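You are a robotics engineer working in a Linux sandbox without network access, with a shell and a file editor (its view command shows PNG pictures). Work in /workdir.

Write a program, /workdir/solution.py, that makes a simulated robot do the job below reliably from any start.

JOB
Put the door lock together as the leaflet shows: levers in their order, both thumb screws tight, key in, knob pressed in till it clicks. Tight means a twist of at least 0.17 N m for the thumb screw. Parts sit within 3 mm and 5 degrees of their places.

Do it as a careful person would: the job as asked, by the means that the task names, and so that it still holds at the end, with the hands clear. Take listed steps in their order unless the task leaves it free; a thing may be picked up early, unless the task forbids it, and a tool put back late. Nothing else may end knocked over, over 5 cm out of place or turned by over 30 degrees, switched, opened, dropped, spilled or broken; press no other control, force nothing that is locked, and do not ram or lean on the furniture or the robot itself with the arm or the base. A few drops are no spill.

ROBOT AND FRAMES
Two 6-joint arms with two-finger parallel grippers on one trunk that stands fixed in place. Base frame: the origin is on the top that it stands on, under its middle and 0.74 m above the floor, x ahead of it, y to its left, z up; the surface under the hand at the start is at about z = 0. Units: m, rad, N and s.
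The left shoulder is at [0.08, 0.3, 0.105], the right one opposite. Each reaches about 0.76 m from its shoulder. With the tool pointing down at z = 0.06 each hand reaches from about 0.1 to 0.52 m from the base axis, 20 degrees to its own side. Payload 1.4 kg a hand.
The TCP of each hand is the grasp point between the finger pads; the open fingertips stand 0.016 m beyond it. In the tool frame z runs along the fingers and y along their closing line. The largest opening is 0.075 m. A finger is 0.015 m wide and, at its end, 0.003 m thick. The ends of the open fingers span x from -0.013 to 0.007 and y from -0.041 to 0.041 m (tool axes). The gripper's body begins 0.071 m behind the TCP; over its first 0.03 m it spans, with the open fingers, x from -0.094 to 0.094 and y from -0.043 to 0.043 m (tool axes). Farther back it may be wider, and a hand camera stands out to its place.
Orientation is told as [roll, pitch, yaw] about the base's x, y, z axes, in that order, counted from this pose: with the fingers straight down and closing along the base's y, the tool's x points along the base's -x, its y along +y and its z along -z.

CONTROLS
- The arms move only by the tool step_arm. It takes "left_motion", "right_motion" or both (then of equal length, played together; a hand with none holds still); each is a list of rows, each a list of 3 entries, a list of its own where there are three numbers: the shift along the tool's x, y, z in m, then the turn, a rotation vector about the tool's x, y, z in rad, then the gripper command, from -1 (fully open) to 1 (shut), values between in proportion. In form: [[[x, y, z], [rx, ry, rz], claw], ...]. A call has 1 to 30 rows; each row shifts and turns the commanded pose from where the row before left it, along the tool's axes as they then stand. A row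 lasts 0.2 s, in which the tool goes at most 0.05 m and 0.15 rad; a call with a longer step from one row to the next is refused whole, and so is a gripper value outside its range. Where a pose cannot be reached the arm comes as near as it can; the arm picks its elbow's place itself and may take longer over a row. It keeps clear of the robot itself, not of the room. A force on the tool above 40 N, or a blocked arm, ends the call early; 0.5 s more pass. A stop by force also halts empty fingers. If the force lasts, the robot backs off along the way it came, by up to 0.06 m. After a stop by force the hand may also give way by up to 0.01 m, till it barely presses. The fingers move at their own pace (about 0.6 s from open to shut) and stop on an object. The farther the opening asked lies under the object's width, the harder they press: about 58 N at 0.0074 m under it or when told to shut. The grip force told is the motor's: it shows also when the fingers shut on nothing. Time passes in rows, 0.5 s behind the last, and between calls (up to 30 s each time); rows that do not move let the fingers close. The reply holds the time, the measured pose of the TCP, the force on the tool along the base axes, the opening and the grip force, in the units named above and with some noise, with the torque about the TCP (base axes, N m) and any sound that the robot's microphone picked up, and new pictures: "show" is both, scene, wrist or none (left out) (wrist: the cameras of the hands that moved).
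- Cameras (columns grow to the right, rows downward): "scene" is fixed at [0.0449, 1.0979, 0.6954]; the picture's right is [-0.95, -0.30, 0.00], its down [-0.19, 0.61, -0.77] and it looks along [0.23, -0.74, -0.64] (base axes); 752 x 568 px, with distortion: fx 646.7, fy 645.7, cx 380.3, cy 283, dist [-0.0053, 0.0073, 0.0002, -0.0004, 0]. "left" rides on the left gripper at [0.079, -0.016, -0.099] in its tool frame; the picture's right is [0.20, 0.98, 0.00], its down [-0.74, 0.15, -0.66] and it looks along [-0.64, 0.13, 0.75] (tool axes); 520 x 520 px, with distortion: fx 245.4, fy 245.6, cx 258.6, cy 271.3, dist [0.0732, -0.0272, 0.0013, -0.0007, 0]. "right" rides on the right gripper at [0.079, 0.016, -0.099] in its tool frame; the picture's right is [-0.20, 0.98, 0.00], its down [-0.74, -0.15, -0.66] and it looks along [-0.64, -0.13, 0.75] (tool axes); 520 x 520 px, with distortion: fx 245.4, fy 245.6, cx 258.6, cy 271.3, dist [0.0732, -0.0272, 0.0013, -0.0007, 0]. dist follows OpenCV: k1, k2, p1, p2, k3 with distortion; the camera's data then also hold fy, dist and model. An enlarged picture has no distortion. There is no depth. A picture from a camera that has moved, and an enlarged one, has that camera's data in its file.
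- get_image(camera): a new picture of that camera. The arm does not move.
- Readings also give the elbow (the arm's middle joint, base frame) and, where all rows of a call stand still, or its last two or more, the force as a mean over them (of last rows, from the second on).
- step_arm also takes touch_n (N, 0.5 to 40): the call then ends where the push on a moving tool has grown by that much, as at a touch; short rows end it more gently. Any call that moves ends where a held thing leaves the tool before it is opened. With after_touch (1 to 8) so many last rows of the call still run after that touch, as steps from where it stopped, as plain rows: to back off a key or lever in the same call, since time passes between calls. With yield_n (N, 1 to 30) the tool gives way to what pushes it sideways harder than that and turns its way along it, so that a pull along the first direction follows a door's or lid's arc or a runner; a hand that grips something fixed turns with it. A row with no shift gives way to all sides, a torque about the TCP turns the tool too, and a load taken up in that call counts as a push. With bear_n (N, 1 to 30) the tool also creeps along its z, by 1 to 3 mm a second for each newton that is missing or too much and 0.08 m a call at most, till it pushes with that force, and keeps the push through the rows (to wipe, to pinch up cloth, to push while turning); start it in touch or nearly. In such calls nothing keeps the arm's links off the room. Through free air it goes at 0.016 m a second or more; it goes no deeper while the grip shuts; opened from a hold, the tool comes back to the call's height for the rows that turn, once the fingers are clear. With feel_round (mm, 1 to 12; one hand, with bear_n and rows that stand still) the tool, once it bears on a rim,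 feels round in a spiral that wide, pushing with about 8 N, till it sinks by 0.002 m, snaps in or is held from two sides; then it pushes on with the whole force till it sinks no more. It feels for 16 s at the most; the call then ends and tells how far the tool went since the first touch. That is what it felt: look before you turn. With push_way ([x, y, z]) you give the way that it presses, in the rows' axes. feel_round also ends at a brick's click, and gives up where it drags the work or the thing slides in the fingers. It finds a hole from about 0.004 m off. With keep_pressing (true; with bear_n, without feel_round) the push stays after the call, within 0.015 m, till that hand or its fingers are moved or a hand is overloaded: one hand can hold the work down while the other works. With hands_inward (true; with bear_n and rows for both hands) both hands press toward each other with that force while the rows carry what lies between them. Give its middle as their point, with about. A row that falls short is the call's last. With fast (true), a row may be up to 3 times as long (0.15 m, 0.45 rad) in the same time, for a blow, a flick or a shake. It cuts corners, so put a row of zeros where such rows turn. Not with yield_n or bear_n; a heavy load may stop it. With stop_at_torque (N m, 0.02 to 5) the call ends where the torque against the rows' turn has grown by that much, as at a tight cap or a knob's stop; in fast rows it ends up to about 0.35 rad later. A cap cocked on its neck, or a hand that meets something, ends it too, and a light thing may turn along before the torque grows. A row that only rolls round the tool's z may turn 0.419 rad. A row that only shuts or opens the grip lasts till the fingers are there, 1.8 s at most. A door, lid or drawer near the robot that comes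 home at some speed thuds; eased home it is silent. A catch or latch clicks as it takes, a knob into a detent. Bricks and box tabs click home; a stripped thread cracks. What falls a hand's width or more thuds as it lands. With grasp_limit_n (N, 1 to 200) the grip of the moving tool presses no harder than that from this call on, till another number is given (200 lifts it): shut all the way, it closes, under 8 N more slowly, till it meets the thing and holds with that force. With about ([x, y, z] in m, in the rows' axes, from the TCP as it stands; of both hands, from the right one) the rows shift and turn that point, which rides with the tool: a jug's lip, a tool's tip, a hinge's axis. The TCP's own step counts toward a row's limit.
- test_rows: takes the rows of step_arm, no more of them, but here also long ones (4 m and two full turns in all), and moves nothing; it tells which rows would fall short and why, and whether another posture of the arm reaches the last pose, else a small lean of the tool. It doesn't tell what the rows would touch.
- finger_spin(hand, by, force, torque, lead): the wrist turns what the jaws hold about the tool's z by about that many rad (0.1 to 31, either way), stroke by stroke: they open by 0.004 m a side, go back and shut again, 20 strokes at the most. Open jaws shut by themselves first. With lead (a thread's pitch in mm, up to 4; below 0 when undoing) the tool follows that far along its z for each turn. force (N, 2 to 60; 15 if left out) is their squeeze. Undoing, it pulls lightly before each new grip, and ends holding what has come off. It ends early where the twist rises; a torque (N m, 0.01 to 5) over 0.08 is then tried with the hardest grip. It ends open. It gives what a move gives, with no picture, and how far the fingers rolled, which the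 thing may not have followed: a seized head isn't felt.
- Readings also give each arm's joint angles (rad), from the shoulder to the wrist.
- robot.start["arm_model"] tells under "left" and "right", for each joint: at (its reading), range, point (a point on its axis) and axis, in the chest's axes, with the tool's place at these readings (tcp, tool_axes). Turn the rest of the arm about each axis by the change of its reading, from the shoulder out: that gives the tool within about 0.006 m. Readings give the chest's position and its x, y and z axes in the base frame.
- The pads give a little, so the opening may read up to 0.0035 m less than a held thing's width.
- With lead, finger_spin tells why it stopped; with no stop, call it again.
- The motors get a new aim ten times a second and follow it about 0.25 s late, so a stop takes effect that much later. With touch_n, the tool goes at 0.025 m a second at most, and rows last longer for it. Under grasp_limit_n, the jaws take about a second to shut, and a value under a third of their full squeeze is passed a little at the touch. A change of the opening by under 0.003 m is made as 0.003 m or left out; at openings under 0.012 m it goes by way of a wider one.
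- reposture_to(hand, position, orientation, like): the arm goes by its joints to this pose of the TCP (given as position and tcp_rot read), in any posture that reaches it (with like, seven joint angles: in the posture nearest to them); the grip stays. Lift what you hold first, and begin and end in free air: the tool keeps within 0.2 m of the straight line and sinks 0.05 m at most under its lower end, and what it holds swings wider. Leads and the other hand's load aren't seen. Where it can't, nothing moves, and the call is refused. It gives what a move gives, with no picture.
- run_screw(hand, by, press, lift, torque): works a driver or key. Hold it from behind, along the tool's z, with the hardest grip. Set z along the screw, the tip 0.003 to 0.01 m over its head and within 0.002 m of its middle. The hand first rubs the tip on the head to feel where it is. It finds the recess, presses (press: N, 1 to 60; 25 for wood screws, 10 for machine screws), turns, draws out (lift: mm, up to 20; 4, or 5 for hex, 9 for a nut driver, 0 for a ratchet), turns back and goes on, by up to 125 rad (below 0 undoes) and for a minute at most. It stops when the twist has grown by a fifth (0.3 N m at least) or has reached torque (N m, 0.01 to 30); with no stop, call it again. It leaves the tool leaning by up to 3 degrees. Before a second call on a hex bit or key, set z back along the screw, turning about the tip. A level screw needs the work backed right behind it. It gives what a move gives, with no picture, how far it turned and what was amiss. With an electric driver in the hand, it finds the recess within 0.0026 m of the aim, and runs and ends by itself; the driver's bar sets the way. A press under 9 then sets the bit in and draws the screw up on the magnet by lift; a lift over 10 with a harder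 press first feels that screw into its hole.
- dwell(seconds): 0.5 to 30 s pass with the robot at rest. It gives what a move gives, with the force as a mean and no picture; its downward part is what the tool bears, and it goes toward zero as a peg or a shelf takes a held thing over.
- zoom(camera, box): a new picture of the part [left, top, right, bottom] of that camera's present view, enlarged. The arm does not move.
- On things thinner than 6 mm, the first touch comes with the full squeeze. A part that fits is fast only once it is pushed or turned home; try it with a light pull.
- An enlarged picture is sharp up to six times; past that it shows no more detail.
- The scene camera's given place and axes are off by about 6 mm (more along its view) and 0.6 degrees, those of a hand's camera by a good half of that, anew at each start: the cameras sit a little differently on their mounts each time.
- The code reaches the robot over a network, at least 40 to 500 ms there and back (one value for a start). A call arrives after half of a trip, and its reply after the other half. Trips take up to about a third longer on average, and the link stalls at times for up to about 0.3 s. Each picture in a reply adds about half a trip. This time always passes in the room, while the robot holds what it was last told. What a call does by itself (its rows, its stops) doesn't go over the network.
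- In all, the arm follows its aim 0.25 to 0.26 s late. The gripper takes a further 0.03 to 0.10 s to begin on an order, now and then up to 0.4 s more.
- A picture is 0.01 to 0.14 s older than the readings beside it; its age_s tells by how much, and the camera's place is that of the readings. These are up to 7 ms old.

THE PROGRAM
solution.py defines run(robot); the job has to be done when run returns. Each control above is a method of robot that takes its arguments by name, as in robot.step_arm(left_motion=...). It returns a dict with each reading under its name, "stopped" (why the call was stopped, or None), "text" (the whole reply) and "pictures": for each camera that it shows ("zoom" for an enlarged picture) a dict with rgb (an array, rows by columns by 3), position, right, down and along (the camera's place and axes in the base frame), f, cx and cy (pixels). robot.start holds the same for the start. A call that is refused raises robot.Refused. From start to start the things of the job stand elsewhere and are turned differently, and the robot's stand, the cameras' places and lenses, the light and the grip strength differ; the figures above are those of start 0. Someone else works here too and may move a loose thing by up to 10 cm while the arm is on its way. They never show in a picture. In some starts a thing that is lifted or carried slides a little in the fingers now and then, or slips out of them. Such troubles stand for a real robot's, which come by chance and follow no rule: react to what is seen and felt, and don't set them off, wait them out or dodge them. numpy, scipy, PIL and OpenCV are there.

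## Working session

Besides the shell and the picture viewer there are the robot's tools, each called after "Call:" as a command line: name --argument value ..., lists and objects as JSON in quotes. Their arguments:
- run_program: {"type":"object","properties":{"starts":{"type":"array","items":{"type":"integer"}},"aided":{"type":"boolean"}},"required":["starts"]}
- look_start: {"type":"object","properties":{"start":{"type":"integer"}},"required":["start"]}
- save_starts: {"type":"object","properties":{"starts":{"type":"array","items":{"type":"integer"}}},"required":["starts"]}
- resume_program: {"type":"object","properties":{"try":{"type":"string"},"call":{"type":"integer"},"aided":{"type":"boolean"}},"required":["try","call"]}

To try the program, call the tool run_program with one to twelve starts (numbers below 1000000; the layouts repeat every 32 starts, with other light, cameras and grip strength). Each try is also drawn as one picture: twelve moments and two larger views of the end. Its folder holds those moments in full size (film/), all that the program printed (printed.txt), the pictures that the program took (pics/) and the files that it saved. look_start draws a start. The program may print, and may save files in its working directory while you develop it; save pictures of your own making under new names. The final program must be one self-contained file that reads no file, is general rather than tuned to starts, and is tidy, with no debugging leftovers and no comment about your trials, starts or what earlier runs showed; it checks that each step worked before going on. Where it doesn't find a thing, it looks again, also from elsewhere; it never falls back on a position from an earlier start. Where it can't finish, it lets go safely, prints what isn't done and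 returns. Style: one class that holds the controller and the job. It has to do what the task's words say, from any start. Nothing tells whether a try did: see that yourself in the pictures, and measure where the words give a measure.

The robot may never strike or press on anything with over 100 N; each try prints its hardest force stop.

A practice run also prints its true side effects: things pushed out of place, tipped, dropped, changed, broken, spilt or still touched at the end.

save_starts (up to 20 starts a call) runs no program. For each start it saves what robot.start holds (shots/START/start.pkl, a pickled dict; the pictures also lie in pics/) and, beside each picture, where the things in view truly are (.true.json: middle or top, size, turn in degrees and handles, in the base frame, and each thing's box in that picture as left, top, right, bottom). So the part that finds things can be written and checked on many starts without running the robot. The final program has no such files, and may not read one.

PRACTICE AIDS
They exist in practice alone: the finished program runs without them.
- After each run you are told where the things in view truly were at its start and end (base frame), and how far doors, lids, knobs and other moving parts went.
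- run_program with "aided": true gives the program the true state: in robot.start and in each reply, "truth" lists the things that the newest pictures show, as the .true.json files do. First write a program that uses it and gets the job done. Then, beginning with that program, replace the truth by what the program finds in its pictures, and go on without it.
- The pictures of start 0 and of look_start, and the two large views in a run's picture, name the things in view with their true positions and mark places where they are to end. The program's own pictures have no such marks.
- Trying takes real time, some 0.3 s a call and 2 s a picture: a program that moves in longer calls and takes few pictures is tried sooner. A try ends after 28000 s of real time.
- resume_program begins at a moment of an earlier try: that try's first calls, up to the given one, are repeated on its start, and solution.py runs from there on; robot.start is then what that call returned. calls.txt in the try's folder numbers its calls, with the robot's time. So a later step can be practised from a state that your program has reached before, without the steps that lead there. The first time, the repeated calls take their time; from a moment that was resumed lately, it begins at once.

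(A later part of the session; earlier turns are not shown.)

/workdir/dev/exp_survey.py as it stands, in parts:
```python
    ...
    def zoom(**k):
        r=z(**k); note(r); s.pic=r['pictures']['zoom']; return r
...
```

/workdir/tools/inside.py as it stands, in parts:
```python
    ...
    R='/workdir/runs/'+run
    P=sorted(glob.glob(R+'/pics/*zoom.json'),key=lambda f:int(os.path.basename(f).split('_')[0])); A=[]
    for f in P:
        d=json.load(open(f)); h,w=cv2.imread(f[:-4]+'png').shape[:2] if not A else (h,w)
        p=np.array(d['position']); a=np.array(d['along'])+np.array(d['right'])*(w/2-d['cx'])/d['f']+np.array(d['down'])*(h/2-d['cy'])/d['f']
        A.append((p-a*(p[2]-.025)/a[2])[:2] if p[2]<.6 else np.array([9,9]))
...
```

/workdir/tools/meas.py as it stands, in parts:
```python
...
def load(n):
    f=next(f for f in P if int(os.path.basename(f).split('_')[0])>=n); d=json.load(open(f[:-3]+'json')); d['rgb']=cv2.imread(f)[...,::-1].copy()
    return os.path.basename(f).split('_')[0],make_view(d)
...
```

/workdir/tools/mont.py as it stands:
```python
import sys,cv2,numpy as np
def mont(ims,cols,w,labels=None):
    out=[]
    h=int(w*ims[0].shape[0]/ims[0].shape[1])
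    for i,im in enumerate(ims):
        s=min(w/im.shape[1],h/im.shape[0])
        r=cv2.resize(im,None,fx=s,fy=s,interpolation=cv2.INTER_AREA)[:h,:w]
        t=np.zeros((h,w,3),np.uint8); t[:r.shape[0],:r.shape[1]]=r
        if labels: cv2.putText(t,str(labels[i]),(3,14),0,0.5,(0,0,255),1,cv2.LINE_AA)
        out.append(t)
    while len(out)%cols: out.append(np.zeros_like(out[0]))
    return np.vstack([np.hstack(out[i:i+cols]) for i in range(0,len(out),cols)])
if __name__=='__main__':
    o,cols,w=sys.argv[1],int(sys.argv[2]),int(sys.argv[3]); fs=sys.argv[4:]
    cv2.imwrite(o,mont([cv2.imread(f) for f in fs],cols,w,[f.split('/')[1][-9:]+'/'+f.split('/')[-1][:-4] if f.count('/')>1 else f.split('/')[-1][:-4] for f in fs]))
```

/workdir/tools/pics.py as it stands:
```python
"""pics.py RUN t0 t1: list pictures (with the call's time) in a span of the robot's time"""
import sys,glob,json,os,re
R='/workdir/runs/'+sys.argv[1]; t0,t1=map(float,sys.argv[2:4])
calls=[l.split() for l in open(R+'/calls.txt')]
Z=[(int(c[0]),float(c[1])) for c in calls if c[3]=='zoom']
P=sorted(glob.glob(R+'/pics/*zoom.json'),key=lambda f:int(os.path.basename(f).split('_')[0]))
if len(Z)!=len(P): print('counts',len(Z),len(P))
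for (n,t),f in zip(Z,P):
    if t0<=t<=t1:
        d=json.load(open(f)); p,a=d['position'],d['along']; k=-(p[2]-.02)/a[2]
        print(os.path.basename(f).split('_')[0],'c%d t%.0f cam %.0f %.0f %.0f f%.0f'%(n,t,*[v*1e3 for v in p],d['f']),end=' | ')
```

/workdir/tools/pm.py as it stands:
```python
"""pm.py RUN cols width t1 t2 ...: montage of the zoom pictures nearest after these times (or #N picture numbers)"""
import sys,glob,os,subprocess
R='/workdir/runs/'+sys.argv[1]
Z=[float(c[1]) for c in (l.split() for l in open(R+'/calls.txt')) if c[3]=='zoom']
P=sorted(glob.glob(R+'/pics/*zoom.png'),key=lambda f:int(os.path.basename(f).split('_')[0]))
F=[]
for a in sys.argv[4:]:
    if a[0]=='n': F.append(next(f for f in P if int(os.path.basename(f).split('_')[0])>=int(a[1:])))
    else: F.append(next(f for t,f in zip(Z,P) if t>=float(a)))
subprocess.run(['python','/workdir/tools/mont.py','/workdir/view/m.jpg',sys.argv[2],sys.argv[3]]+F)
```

View /workdir/view/m.jpg

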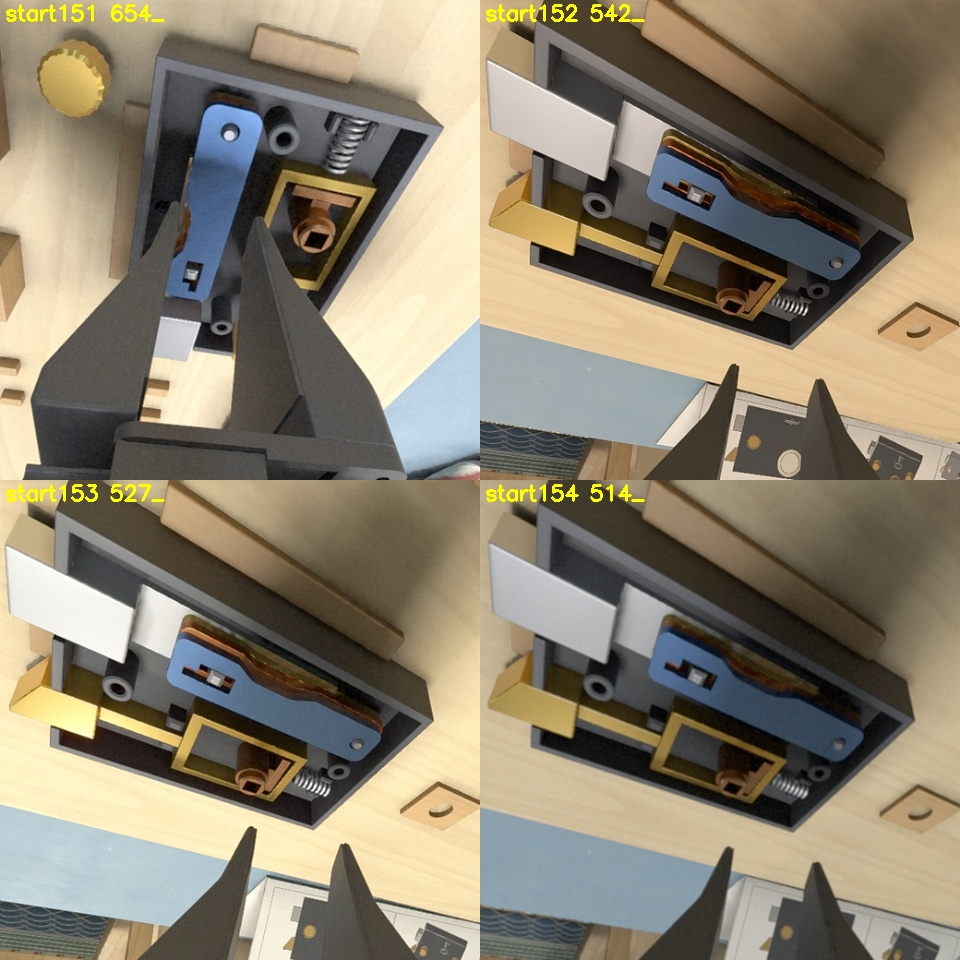

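Call:
run_program --starts '[155,156,157,159,176,178]'

```text
start 155: the program ran to its end; ended at 2136 s after 1119 calls; force stops 0; side effects: none; picture: runs/048_start155/film.png
truly, at the start (base frame, m): latch bolt middle [0.505, 0.498, 0.022], turned -81.0 degrees; spindle follower middle [0.424, 0.417, 0.027], turned 14.0 degrees; coil spring middle [0.178, 0.389, 0.006], turned -3.0 degrees; dead bolt middle [0.339, 0.491, 0.022], turned 49.0 degrees; brass lock lever middle [0.36, 0.064, 0.023], turned -90.0 degrees; copper lock lever middle [0.25, 0.064, 0.023], turned -90.0 degrees; blued lock lever middle [0.305, 0.064, 0.023], turned -90.0 degrees; lock cover middle [0.475, 0.035, 0.03], turned -90.0 degrees; door key middle [0.255, 0.198, 0.05], turned -90.0 degrees; thumb screw middle [0.248, 0.489, 0.025], turned -115.0 degrees; thumb screw middle [0.572, 0.235, 0.013], turned 172.0 degrees; door knob middle [0.336, 0.642, 0.024], turned 149.0 degrees; striped cloth middle [0.676, -0.116, 0.026], its own corners [[0.608, -0.107, 0.001], [0.671, -0.235, 0.001], [0.654, -0.209, 0.057], [0.703, 0.046, 0.001]], 18% lying open; lock case middle [0.38, 0.25, 0.026], turned -90.0 degrees; lock parts board middle [0.38, 0.25, 0.026], turned -90.0 degrees
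truly, at the end (base frame, m): latch bolt middle [0.406, 0.225, 0.029], turned -90.0 degrees; spindle follower middle [0.406, 0.274, 0.03], turned -90.0 degrees; dead bolt middle [0.358, 0.223, 0.029], turned -90.0 degrees; lock cover middle [0.38, 0.25, 0.045], turned -90.0 degrees; door key middle [0.339, 0.257, 0.053], turned -89.0 degrees; thumb screw middle [0.381, 0.198, 0.043], turned 133.0 degrees; thumb screw middle [0.378, 0.308, 0.043], turned 107.0 degrees; door knob middle [0.406, 0.27, 0.059], turned -180.0 degrees; striped cloth middle [0.676, -0.116, 0.026], its own corners [[0.608, -0.107, 0.001], [0.671, -0.235, 0.001], [0.654, -0.209, 0.057], [0.703, 0.046, 0.001]], 18% lying open; lock case middle [0.38, 0.25, 0.026], turned -90.0 degrees; lock parts board middle [0.38, 0.25, 0.026], turned -90.0 degrees
The lock is put together.

start 156: the program ran to its end; ended at 2674 s after 1429 calls; force stops 0; side effects: none; picture: runs/048_start156/film.png
truly, at the start (base frame, m): latch bolt middle [0.435, 0.495, 0.022], turned -90.0 degrees; spindle follower middle [0.514, 0.18, 0.015], turned -82.0 degrees; coil spring middle [0.468, 0.402, 0.018], turned 52.0 degrees; dead bolt middle [0.419, 0.648, 0.022], turned -91.0 degrees; brass lock lever middle [0.31, 0.064, 0.023], turned -90.0 degrees; copper lock lever middle [0.2, 0.064, 0.023], turned -90.0 degrees; blued lock lever middle [0.255, 0.064, 0.023], turned -90.0 degrees; lock cover middle [0.425, 0.035, 0.03], turned -90.0 degrees; thumb screw middle [0.45, 0.199, 0.025], turned 149.0 degrees; thumb screw middle [0.286, 0.559, 0.025], turned 155.0 degrees; door knob middle [0.292, 0.615, 0.027], turned -128.0 degrees; lock case middle [0.33, 0.25, 0.026], turned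 -90.0 degrees; lock parts board middle [0.33, 0.25, 0.026], turned -90.0 degrees; striped cloth middle [0.626, -0.116, 0.026], its own corners [[0.558, -0.107, 0.001], [0.621, -0.235, 0.001], [0.604, -0.209, 0.057], [0.653, 0.046, 0.001]], 18% lying open; door lock leaflet middle [0.608, 0.529, 0.133], turned -89.0 degrees
truly, at the end (base frame, m): latch bolt middle [0.356, 0.226, 0.029], turned -91.0 degrees; spindle follower middle [0.356, 0.275, 0.03], turned -92.0 degrees; dead bolt middle [0.309, 0.225, 0.029], turned -90.0 degrees; lock cover middle [0.33, 0.251, 0.045], turned -90.0 degrees; door key middle [0.289, 0.259, 0.053], turned -91.0 degrees; thumb screw middle [0.329, 0.309, 0.043], turned 91.0 degrees; thumb screw middle [0.332, 0.199, 0.043], turned -47.0 degrees; door knob middle [0.356, 0.271, 0.059], turned 178.0 degrees; lock case middle [0.33, 0.251, 0.026], turned -90.0 degrees; lock parts board middle [0.33, 0.251, 0.026], turned -90.0 degrees; striped cloth middle [0.626, -0.116, 0.026], its own corners [[0.558, -0.107, 0.001], [0.621, -0.235, 0.001], [0.604, -0.209, 0.057], [0.653, 0.046, 0.001]], 18% lying open; door lock leaflet middle [0.608, 0.529, 0.133], turned -89.0 degrees
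The lock is put together.

start 157: the program ran to its end; ended at 2246 s after 1135 calls; force stops 0; side effects: none; picture: runs/048_start157/film.png
truly, at the start (base frame, m): latch bolt middle [0.5, 0.235, 0.021], turned -27.0 degrees; spindle follower middle [0.188, 0.459, 0.026], turned -155.0 degrees; coil spring middle [0.385, 0.448, 0.018], turned -14.0 degrees; dead bolt middle [0.272, 0.59, 0.022], turned 71.0 degrees; brass lock lever middle [0.31, 0.064, 0.023], turned -90.0 degrees; copper lock lever middle [0.2, 0.064, 0.023], turned -90.0 degrees; blued lock lever middle [0.255, 0.064, 0.023], turned -90.0 degrees; lock cover middle [0.425, 0.035, 0.03], turned -90.0 degrees; door key middle [0.205, 0.198, 0.05], turned -90.0 degrees; thumb screw middle [0.266, 0.471, 0.025], turned -155.0 degrees; thumb screw middle [0.379, 0.355, 0.025], turned -116.0 degrees; door knob middle [0.357, 0.659, 0.022], turned 31.0 degrees; lock case middle [0.33, 0.25, 0.026], turned -90.0 degrees; lock parts board middle [0.33, 0.25, 0.026], turned -90.0 degrees; striped cloth middle [0.626, -0.116, 0.026], its own corners [[0.558, -0.107, 0.001], [0.621, -0.235, 0.001], [0.604, -0.209, 0.057], [0.653, 0.046, 0.001]], 18% lying open; door lock leaflet middle [0.613, 0.549, 0.133], turned -90.0 degrees
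truly, at the end (base frame, m): latch bolt middle [0.357, 0.226, 0.029], turned -90.0 degrees; coil spring middle [0.356, 0.307, 0.025], turned -89.0 degrees; dead bolt middle [0.308, 0.223, 0.029], turned -90.0 degrees; lock cover middle [0.33, 0.25, 0.045], turned -90.0 degrees; door key middle [0.289, 0.257, 0.053], turned -90.0 degrees; thumb screw middle [0.328, 0.308, 0.043], turned -1.0 degrees; thumb screw middle [0.332, 0.198, 0.043], turned 104.0 degrees; door knob middle [0.356, 0.27, 0.059], turned -178.0 degrees; lock case middle [0.33, 0.25, 0.026], turned -90.0 degrees; lock parts board middle [0.33, 0.25, 0.026], turned -90.0 degrees; striped cloth middle [0.626, -0.116, 0.026], its own corners [[0.558, -0.107, 0.001], [0.621, -0.235, 0.001], [0.604, -0.209, 0.057], [0.653, 0.046, 0.001]], 18% lying open; door lock leaflet middle [0.613, 0.549, 0.133], turned -90.0 degrees
The lock is put together.

start 159: the program ran to its end; ended at 2758 s after 1529 calls; force stops 1, the hardest at 81 N; side effects: none; picture: runs/048_start159/film.png
truly, at the start (base frame, m): latch bolt middle [0.435, 0.495, 0.022], turned -90.0 degrees; spindle follower middle [0.449, 0.268, 0.026], turned -36.0 degrees; coil spring middle [0.463, 0.39, 0.018], turned -133.0 degrees; dead bolt middle [0.199, 0.538, 0.022], turned -12.0 degrees; brass lock lever middle [0.31, 0.064, 0.023], turned -90.0 degrees; copper lock lever middle [0.2, 0.064, 0.023], turned -90.0 degrees; blued lock lever middle [0.255, 0.064, 0.023], turned -90.0 degrees; lock cover middle [0.425, 0.035, 0.03], turned -90.0 degrees; door key middle [0.205, 0.198, 0.05], turned -90.0 degrees; thumb screw middle [0.131, 0.452, 0.013], turned 153.0 degrees; thumb screw middle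 [0.458, 0.168, 0.025], turned 39.0 degrees; door knob middle [0.332, 0.623, 0.027], turned -124.0 degrees; lock case middle [0.33, 0.25, 0.026], turned -90.0 degrees; lock parts board middle [0.33, 0.25, 0.026], turned -90.0 degrees; striped cloth middle [0.626, -0.116, 0.026], its own corners [[0.558, -0.107, 0.001], [0.621, -0.235, 0.001], [0.604, -0.209, 0.057], [0.653, 0.046, 0.001]], 18% lying open; door lock leaflet middle [0.606, 0.564, 0.133], turned -89.0 degrees
truly, at the end (base frame, m): latch bolt middle [0.357, 0.226, 0.029], turned -90.0 degrees; spindle follower middle [0.357, 0.275, 0.03], turned -90.0 degrees; coil spring middle [0.357, 0.308, 0.025], turned -92.0 degrees; dead bolt middle [0.31, 0.223, 0.029], turned -90.0 degrees; lock cover middle [0.331, 0.251, 0.045], turned -90.0 degrees; door key middle [0.291, 0.259, 0.053], turned -68.0 degrees; thumb screw middle [0.333, 0.198, 0.043], turned 61.0 degrees; thumb screw middle [0.329, 0.309, 0.043], turned -148.0 degrees; door knob middle [0.357, 0.271, 0.059], turned 180.0 degrees; lock case middle [0.331, 0.251, 0.026], turned -90.0 degrees; lock parts board middle [0.331, 0.25, 0.026], turned -90.0 degrees; striped cloth middle [0.626, -0.116, 0.026], its own corners [[0.558, -0.107, 0.001], [0.621, -0.235, 0.001], [0.604, -0.209, 0.057], [0.653, 0.046, 0.001]], 18% lying open; door lock leaflet middle [0.606, 0.564, 0.133], turned -89.0 degrees
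The lock is put together.

start 176: the program ran to its end; ended at 2245 s after 1054 calls; force stops 0; side effects: none; picture: runs/048_start176/film.png
truly, at the start (base frame, m): latch bolt middle [0.456, 0.482, 0.022], turned -96.0 degrees; spindle follower middle [0.425, 0.614, 0.026], turned -165.0 degrees; coil spring middle [0.171, 0.322, 0.018], turned 129.0 degrees; dead bolt middle [0.212, 0.377, 0.022], turned 170.0 degrees; brass lock lever middle [0.31, 0.064, 0.023], turned -90.0 degrees; blued lock lever middle [0.255, 0.064, 0.023], turned -90.0 degrees; lock cover middle [0.425, 0.035, 0.03], turned -90.0 degrees; door key middle [0.205, 0.198, 0.05], turned -90.0 degrees; thumb screw middle [0.207, 0.578, 0.025], turned 2.0 degrees; thumb screw middle [0.449, 0.187, 0.025], turned -114.0 degrees; door knob middle [0.338, 0.65, 0.025], turned 26.0 degrees; lock case middle [0.33, 0.25, 0.026], turned -90.0 degrees; lock parts board middle [0.33, 0.25, 0.026], turned -90.0 degrees; striped cloth middle [0.626, -0.116, 0.026], its own corners [[0.558, -0.107, 0.001], [0.621, -0.235, 0.001], [0.604, -0.209, 0.057], [0.653, 0.046, 0.001]], 18% lying open; door lock leaflet middle [0.614, 0.542, 0.133], turned -91.0 degrees
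truly, at the end (base frame, m): latch bolt middle [0.356, 0.226, 0.029], turned -90.0 degrees; dead bolt middle [0.307, 0.224, 0.029], turned -90.0 degrees; lock cover middle [0.329, 0.25, 0.045], turned -89.0 degrees; door key middle [0.288, 0.256, 0.053], turned -90.0 degrees; thumb screw middle [0.332, 0.198, 0.043], turned 173.0 degrees; thumb screw middle [0.327, 0.308, 0.043], turned 56.0 degrees; door knob middle [0.355, 0.27, 0.059], turned 180.0 degrees; lock case middle [0.329, 0.25, 0.026], turned -90.0 degrees; lock parts board middle [0.33, 0.25, 0.026], turned -90.0 degrees; striped cloth middle [0.626, -0.116, 0.026], its own corners [[0.558, -0.107, 0.001], [0.621, -0.235, 0.001], [0.604, -0.209, 0.057], [0.653, 0.046, 0.001]], 18% lying open; door lock leaflet middle [0.614, 0.542, 0.133], turned -91.0 degrees
The lock is put together.

start 178: the program ran to its end; ended at 2342 s after 1363 calls; force stops 0; side effects: none; picture: runs/048_start178/film.png
truly, at the start (base frame, m): latch bolt middle [0.435, 0.495, 0.022], turned -90.0 degrees; spindle follower middle [0.25, 0.636, 0.026], turned 9.0 degrees; coil spring middle [0.459, 0.308, 0.018], turned 27.0 degrees; dead bolt middle [0.255, 0.55, 0.022], turned -34.0 degrees; brass lock lever middle [0.31, 0.064, 0.023], turned -90.0 degrees; copper lock lever middle [0.2, 0.064, 0.023], turned -90.0 degrees; blued lock lever middle [0.255, 0.064, 0.023], turned -90.0 degrees; lock cover middle [0.425, 0.035, 0.03], turned -90.0 degrees; door key middle [0.205, 0.198, 0.05], turned -90.0 degrees; thumb screw middle [0.382, 0.384, 0.025], turned -88.0 degrees; thumb screw middle [0.246, 0.328, 0.025], turned 112.0 degrees; door knob middle [0.355, 0.663, 0.02], turned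 -55.0 degrees; lock case middle [0.33, 0.25, 0.026], turned -90.0 degrees; lock parts board middle [0.33, 0.25, 0.026], turned -90.0 degrees; striped cloth middle [0.626, -0.116, 0.026], its own corners [[0.558, -0.107, 0.001], [0.621, -0.235, 0.001], [0.604, -0.209, 0.057], [0.653, 0.046, 0.001]], 18% lying open; door lock leaflet middle [0.605, 0.577, 0.133], turned -89.0 degrees
truly, at the end (base frame, m): latch bolt middle [0.356, 0.227, 0.029], turned -90.0 degrees; coil spring middle [0.355, 0.309, 0.025], turned 90.0 degrees; dead bolt middle [0.308, 0.223, 0.029], turned -90.0 degrees; lock cover middle [0.329, 0.251, 0.045], turned -90.0 degrees; door key middle [0.288, 0.258, 0.053], turned -89.0 degrees; thumb screw middle [0.328, 0.308, 0.043], turned -162.0 degrees; thumb screw middle [0.332, 0.198, 0.044], turned -115.0 degrees; door knob middle [0.355, 0.271, 0.059], turned 179.0 degrees; lock case middle [0.33, 0.25, 0.026], turned -90.0 degrees; lock parts board middle [0.33, 0.25, 0.026], turned -90.0 degrees; striped cloth middle [0.626, -0.116, 0.026], its own corners [[0.558, -0.107, 0.001], [0.621, -0.235, 0.001], [0.604, -0.209, 0.057], [0.653, 0.046, 0.001]], 18% lying open; door lock leaflet middle [0.605, 0.577, 0.133], turned -89.0 degrees
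The lock is put together.
```

```bash
cd /workdir; cmp solution.py dev/final_v2.py && echo same; python tools/inside.py 048_start155 048_start156 048_start157 048_start159 048_start176 048_start178; grep -v "s step_arm$\|s zoom$\|test_rows$" runs/048_start159/calls.txt | head -20
```

```text
same
048_start155 [0.384 0.246] ['524']
048_start156 [0.337 0.239] ['570']
048_start157 [0.331 0.248] ['592']
048_start159 [0.655 0.47 ] []
048_start176 [0.33  0.251] ['639']
048_start178 [0.342 0.243] ['562']
694 1410.8 s reposture_to
838 1787.0 s reposture_to
1411 2559.5 s reposture_to
```

View /workdir/view/m.jpg

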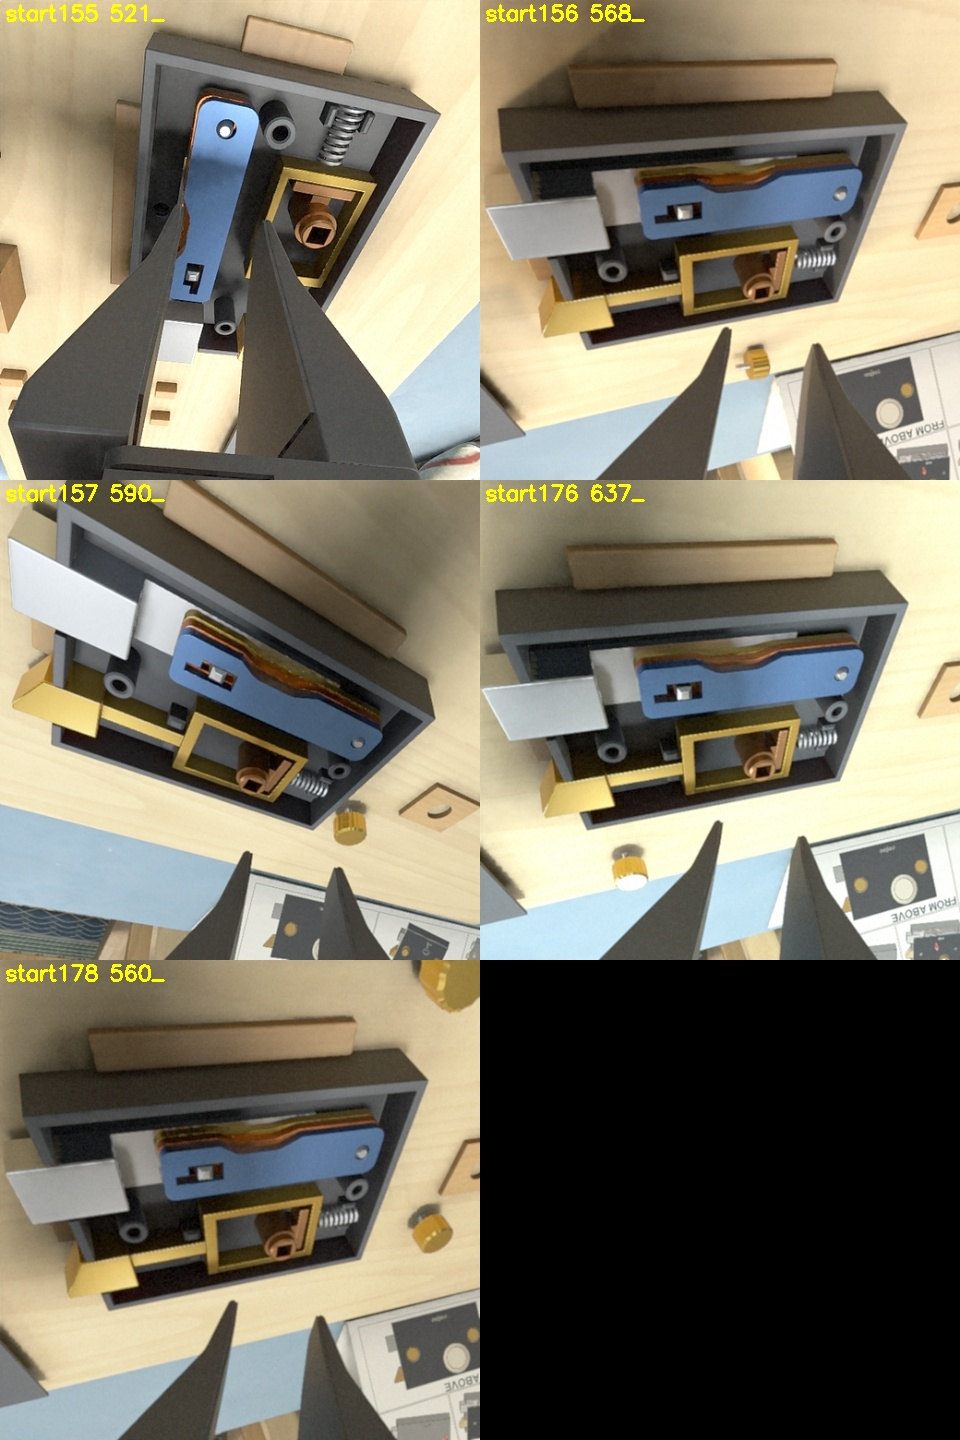

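View /workdir/runs/048_start159/film.png

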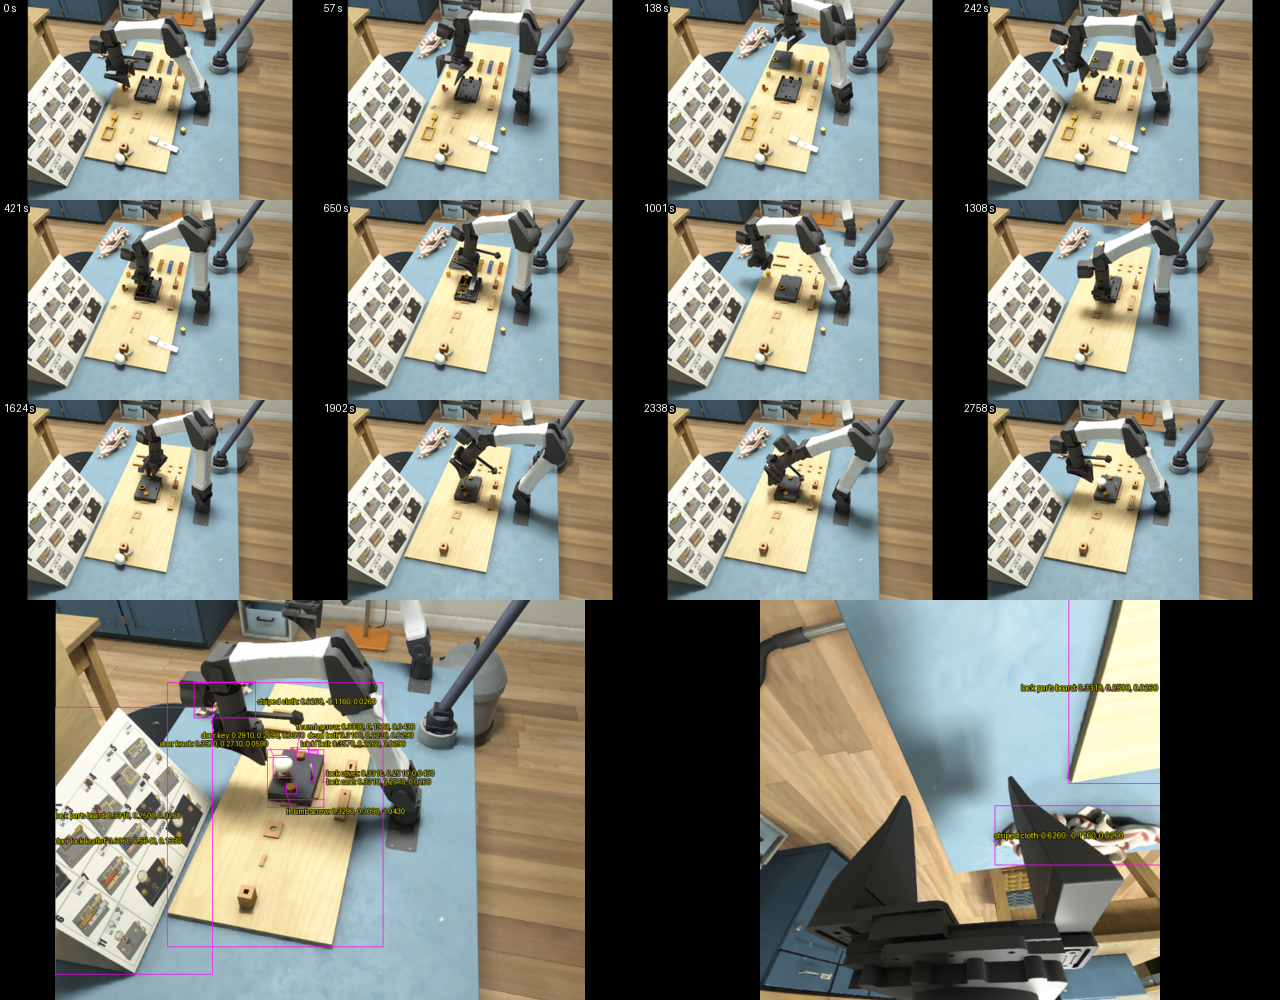

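```bash
cd /workdir && python tools/pics.py 048_start159 1690 1900 | tr '|' '\n' | awk '{printf "%s ", $0; if (NR%4==0) print ""}' | cut -c1-220 | head -30; echo; sed -n '828,842p;1398,1416p' runs/048_start159/calls.txt | tr '\n' ';'; python tools/pm.py 048_start159 5 300 1715 1730 1760 1775 1790 1810 1850 1900 1950 2000 2100 2200 2300 2400 2500 2540 2555 2565 2600 2700
```

```text
835 c780 t1697 cam 188 280 186 f666   846 c790 t1715 cam 276 331 232 f367   847 c791 t1717 cam 276 331 232 f749   850 c794 t1722 cam 250 340 210 f471  
 851 c795 t1723 cam 250 340 210 f471   853 c797 t1726 cam 251 339 210 f466   855 c799 t1729 cam 251 338 210 f464   857 c801 t1732 cam 250 338 210 f467  
 859 c803 t1735 cam 251 338 210 f466   861 c805 t1738 cam 251 338 209 f462   863 c807 t1741 cam 251 337 209 f463   864 c808 t1742 cam 251 337 209 f462  
 868 c812 t1746 cam 256 335 200 f446   872 c816 t1751 cam 261 333 194 f432   876 c820 t1756 cam 265 332 188 f418   880 c824 t1762 cam 268 330 184 f408  
 885 c829 t1768 cam 270 329 184 f407   886 c830 t1768 cam 270 329 184 f407   891 c835 t1775 cam 271 330 213 f455   893 c837 t1782 cam 183 188 210 f400  
 896 c840 t1792 cam 326 195 193 f317   897 c841 t1796 cam 326 195 193 f307   900 c843 t1806 cam 306 568 177 f252   901 c844 t1807 cam 306 568 178 f517  
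 906 c849 t1819 cam 308 561 146 f454   917 c860 t1845 cam 308 520 160 f252   918 c861 t1846 cam 308 521 160 f486   927 c870 t1865 cam 232 574 221 f266  
 928 c871 t1866 cam 232 574 221 f634   931 c874 t1872 cam 228 577 182 f524    

828 1767.6 s step_arm;829 1767.9 s zoom;830 1768.3 s zoom;831 1769.8 s step_arm;832 1771.4 s step_arm;833 1772.9 s step_arm;834 1775.0 s step_arm;835 1775.2 s zoom;836 1781.7 s step_arm;837 1782.1 s zoom;838 1787.0 s reposture_to;839 1791.3 s step_arm;840 1791.5 s zoom;841 1796.3 s zoom;842 1805.7 s step_arm;1398 2544.4 s step_arm;1399 2545.8 s step_arm;1400 2546.0 s zoom;1401 2546.5 s zoom;1402 2548.0 s step_arm;1403 2548.2 s zoom;1404 2548.6 s zoom;1405 2552.7 s step_arm;1406 2553.6 s step_arm;1407 2553.8 s zoom;1408 2554.3 s zoom;1409 2557.0 s step_arm;1410 2558.5 s step_arm;1411 2559.5 s reposture_to;1412 2567.1 s step_arm;1413 2569.8 s step_arm;1414 2570.0 s zoom;1415 2570.7 s zoom;1416 2573.3 s step_arm;
```

View /workdir/view/m.jpg

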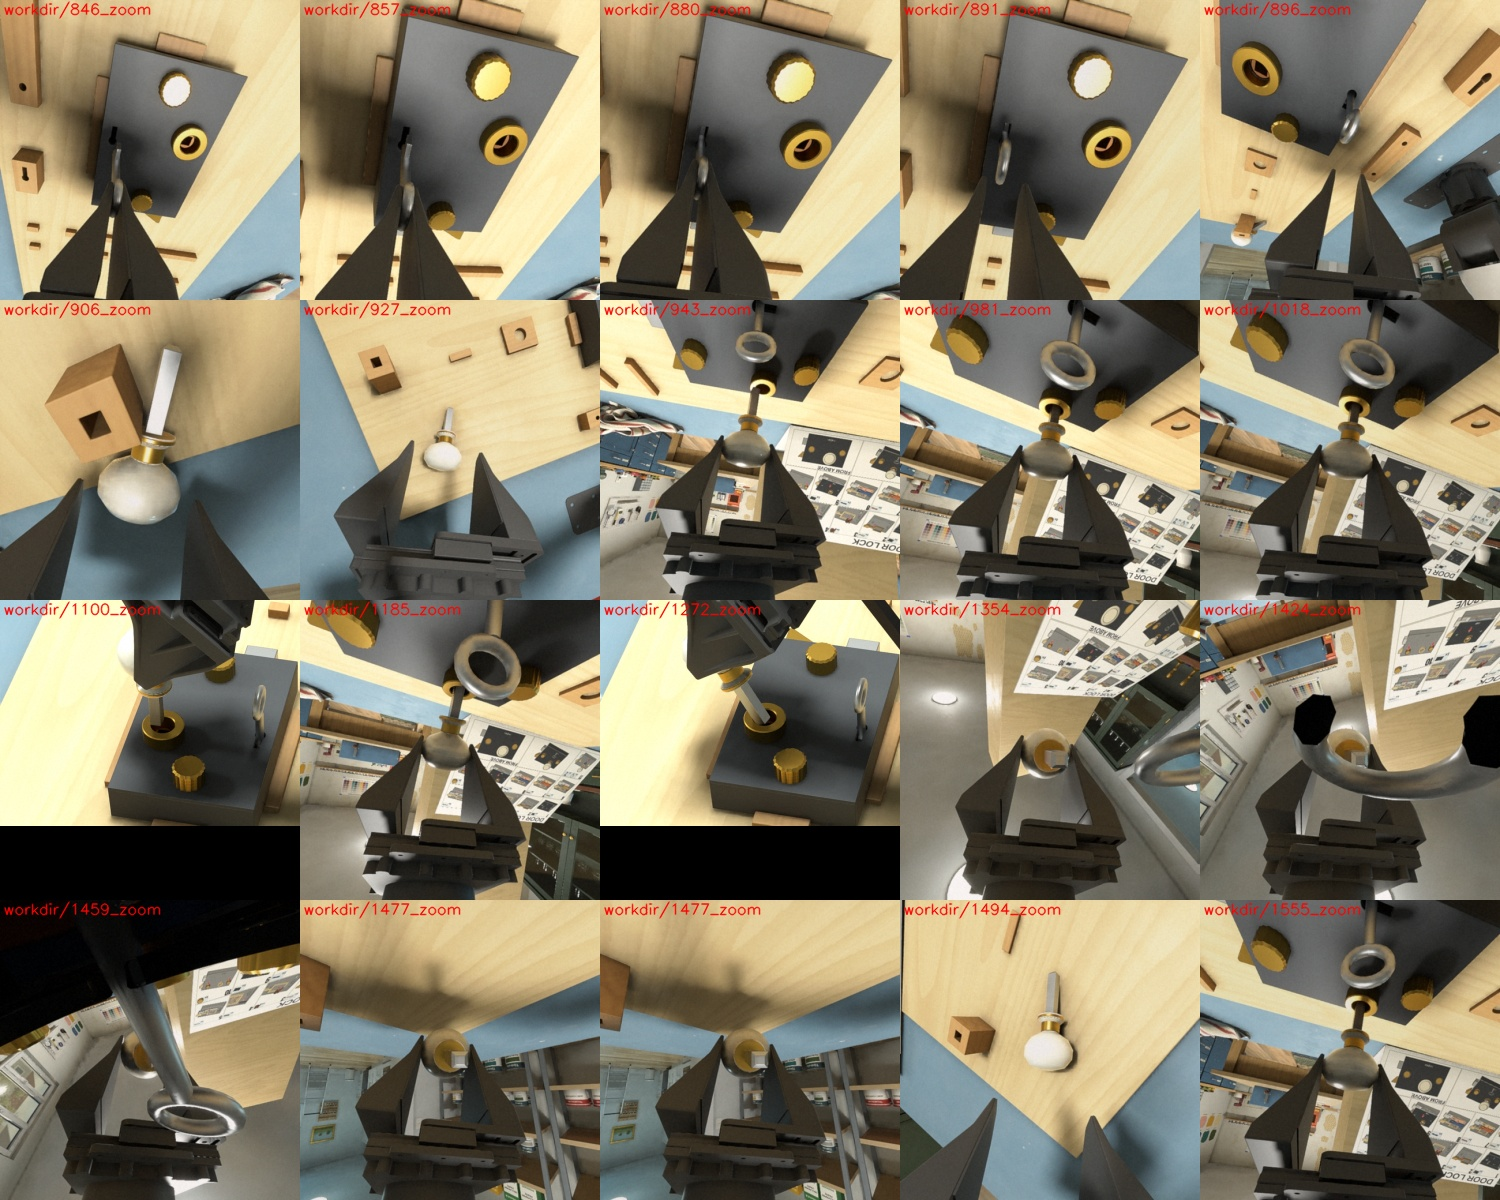

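```bash
cd /workdir && cat > tools/far.py <<'EOF'
"""far.py RUN...: spans of time in which the scene camera was used (parts held aslant), with counts"""
import sys,glob,json,os
for run in sys.argv[1:]:
    R='/workdir/runs/'+run
    C=[l.split() for l in open(R+'/calls.txt')]; Z=[float(c[1]) for c in C if c[3]=='zoom']
    P=sorted(glob.glob(R+'/pics/*zoom.json'),key=lambda f:int(os.path.basename(f).split('_')[0]))
    T=[t for t,f in zip(Z,P) if json.load(open(f))['position'][2]>.6]; S=[]
    for t in T:
        if S and t-S[-1][1]<32: S[-1][1]=t; S[-1][2]+=1
        else: S.append([t,t,1])
    print(run,'end',C[-1][1],' '.join('%d-%d(%d)'%tuple(s) for s in S))
EOF
python tools/far.py $(cd runs; ls -d 047* 048* 040* 039*); python - <<'EOF'
import glob,json,os,subprocess
R='/workdir/runs/048_start159'
C=[l.split() for l in open(R+'/calls.txt')]; Z=[float(c[1]) for c in C if c[3]=='zoom']
P=sorted(glob.glob(R+'/pics/*zoom.json'),key=lambda f:int(os.path.basename(f).split('_')[0]))
F=[(t,f[:-4]+'png') for t,f in zip(Z,P) if json.load(open(f))['position'][2]>.6 and 1880<t<2260]
print([(int(t),os.path.basename(f)[:-9]) for t,f in F[::2][:30]])
import cv2,numpy as np
I=[cv2.putText(cv2.resize(cv2.imread(f)[60:380,90:330],(240,320)),'%d'%t,(3,20),0,.7,(0,0,255),2) for t,f in F[::2][:24]]
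cv2.imwrite('/workdir/view/m.jpg',np.vstack([np.hstack(I[i:i+6]) for i in range(0,24,6)])); print(cv2.imread(F[0][1]).shape)
EOF
```

```text
039_start102 end 2171.1 2085-2116(9)
039_start104 end 2647.6 2528-2596(20)
039_start107 end 2624.8 2526-2580(13)
039_start99 end 2190.7 2098-2133(8)
040_start135 end 1963.2 1860-1915(17)
040_start137 end 1902.1 1816-1855(13)
040_start140 end 2098.2 2001-2038(10)
040_start142 end 1970.2 1877-1924(14)
047_start151 end 2076.7 1973-2031(18)
047_start152 end 2252.1 1166-1364(57) 2167-2204(11)
047_start153 end 2076.7 1983-2030(15)
047_start154 end 1916.4 1841-1870(10)
048_start155 end 2136.2 1098-1116(8) 2037-2083(14)
048_start156 end 2674.0 1184-1201(7) 1307-1359(15) 2569-2620(14)
048_start157 end 2245.5 2153-2198(15)
048_start159 end 2758.3 1907-1948(9) 2009-2359(75) 2422-2554(28) 2660-2711(14)
048_start176 end 2244.6 2165-2204(13)
048_start178 end 2341.8 2272-2294(9)
[(1907, '949'), (1917, '954'), (1926, '960'), (1935, '968'), (1948, '978'), (2013, '1028'), (2020, '1034'), (2028, '1040'), (2035, '1046'), (2042, '1052'), (2051, '1061'), (2084, '1086'), (2093, '1094'), (2106, '1105'), (2119, '1116'), (2128, '1124'), (2136, '1131'), (2148, '1141'), (2161, '1151'), (2169, '1158'), (2177, '1164'), (2184, '1170'), (2192, '1177'), (2204, '1186'), (2210, '1192'), (2217, '1198'), (2224, '1205'), (2231, '1211'), (2236, '1217'), (2245, '1225')]
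(567, 752, 3)
```

View /workdir/view/m.jpg

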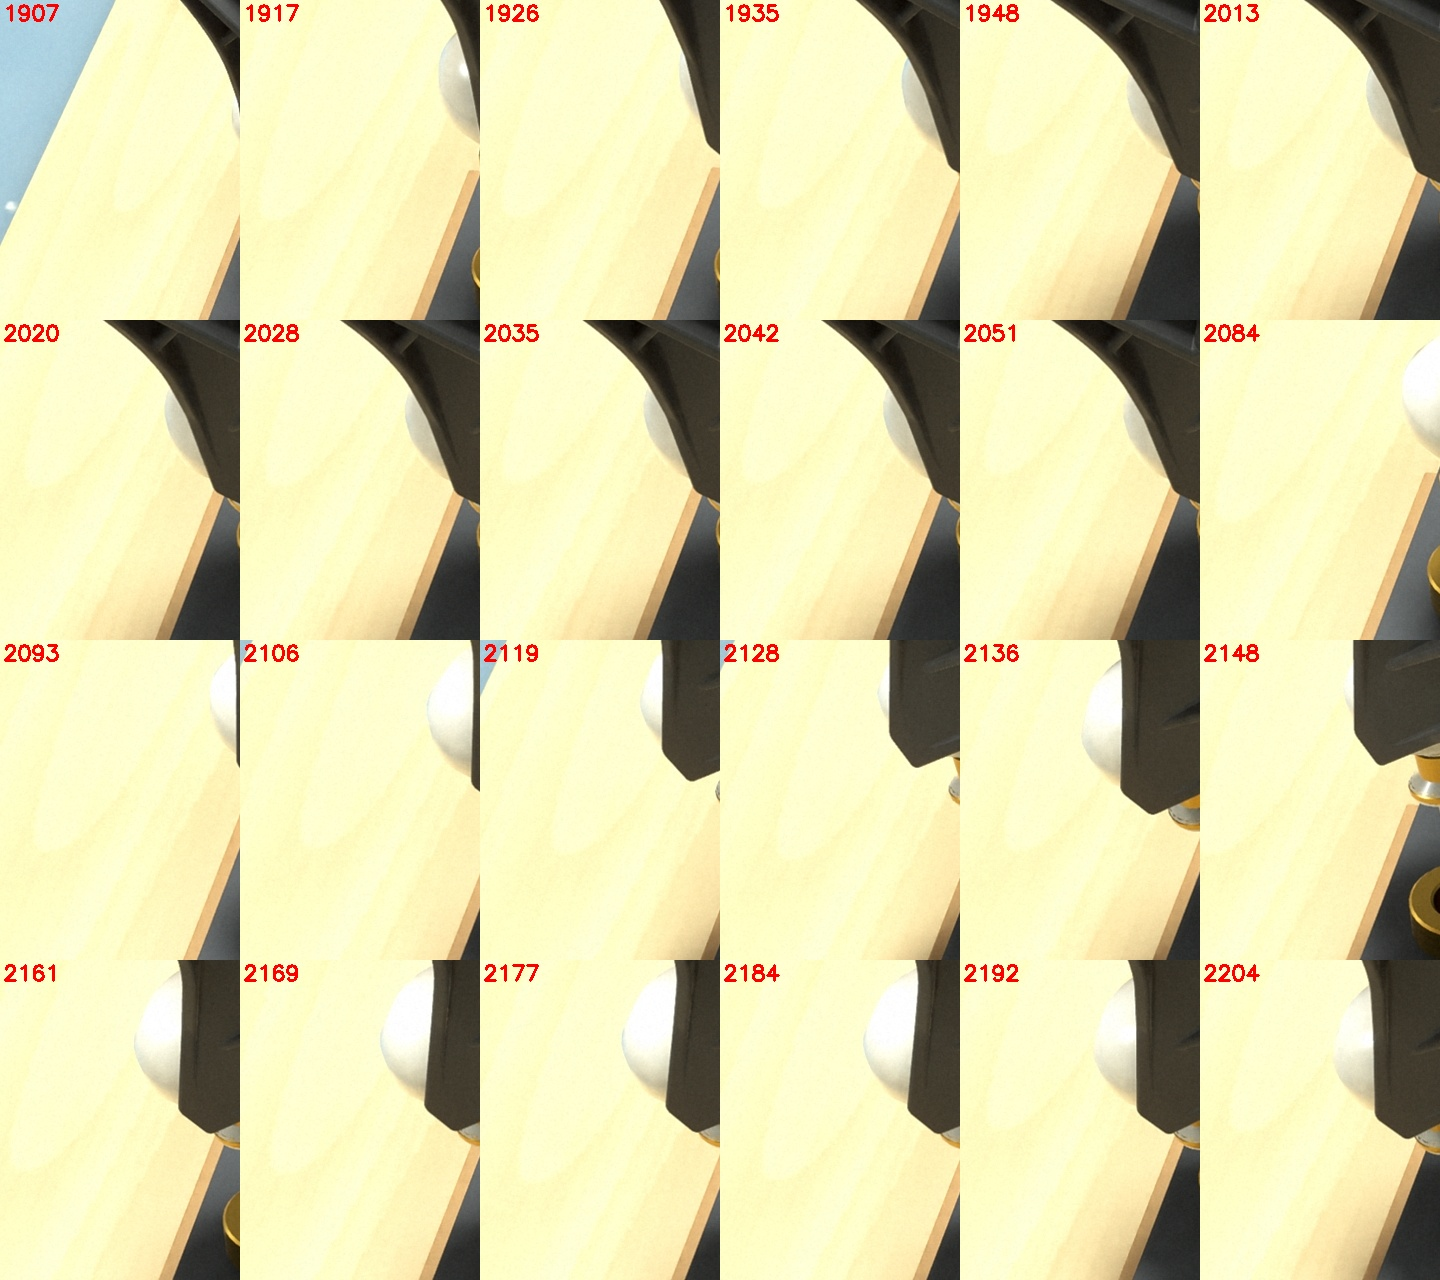

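```bash
cd /workdir && python - <<'EOF'
import glob,json,os,subprocess
R='/workdir/runs/048_start159'
C=[l.split() for l in open(R+'/calls.txt')]; Z=[float(c[1]) for c in C if c[3]=='zoom']
P=sorted(glob.glob(R+'/pics/*zoom.json'),key=lambda f:int(os.path.basename(f).split('_')[0]))
F=[(t,f[:-4]+'png') for t,f in zip(Z,P) if json.load(open(f))['position'][2]>.6 and 1880<t<2720]
import cv2,numpy as np
T=[1907,1917,1926,1935,1940,1948,2009,2020,2035,2051,2084,2106,2136,2169,2204,2236,2270,2300,2665,2690,2700]
S=[next(x for x in F if x[0]>=t) for t in T]
I=[cv2.putText(cv2.resize(cv2.imread(f)[70:430,270:490],(220,360)),'%d'%t,(3,20),0,.7,(0,0,255),2) for t,f in S]
cv2.imwrite('/workdir/view/m.jpg',np.vstack([np.hstack(I[i:i+7]) for i in range(0,21,7)]))
print(' '.join('%s:%s%s'%(c[0],c[1],c[3][0]) for c in C if 1945<float(c[1])<2012))
EOF
```

```text
916:1945.5s 917:1947.0s 918:1948.1s 919:1948.3z 920:1948.7z 921:1952.2s 922:1953.5s 923:1953.8z 924:1955.9s 925:1956.8s 926:1957.0z 927:1959.8s 928:1960.0z 929:1962.7s 930:1962.9z 931:1965.6s 932:1965.8z 933:1966.2z 934:1968.0s 935:1969.1s 936:1969.3z 937:1972.7s 938:1973.8s 939:1974.0z 940:1976.1s 941:1976.3z 942:1979.1s 943:1979.3z 944:1982.0s 945:1982.2z 946:1985.0s 947:1985.1z 948:1987.9s 949:1988.1z 950:1990.8s 951:1991.0z 952:1993.8s 953:1994.0z 954:1996.7s 955:1996.9z 956:1999.6s 957:1999.8z 958:2002.6s 959:2002.8z 960:2004.5s 961:2004.7z 962:2008.0s 963:2009.2s 964:2009.4z 965:2009.8z
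```

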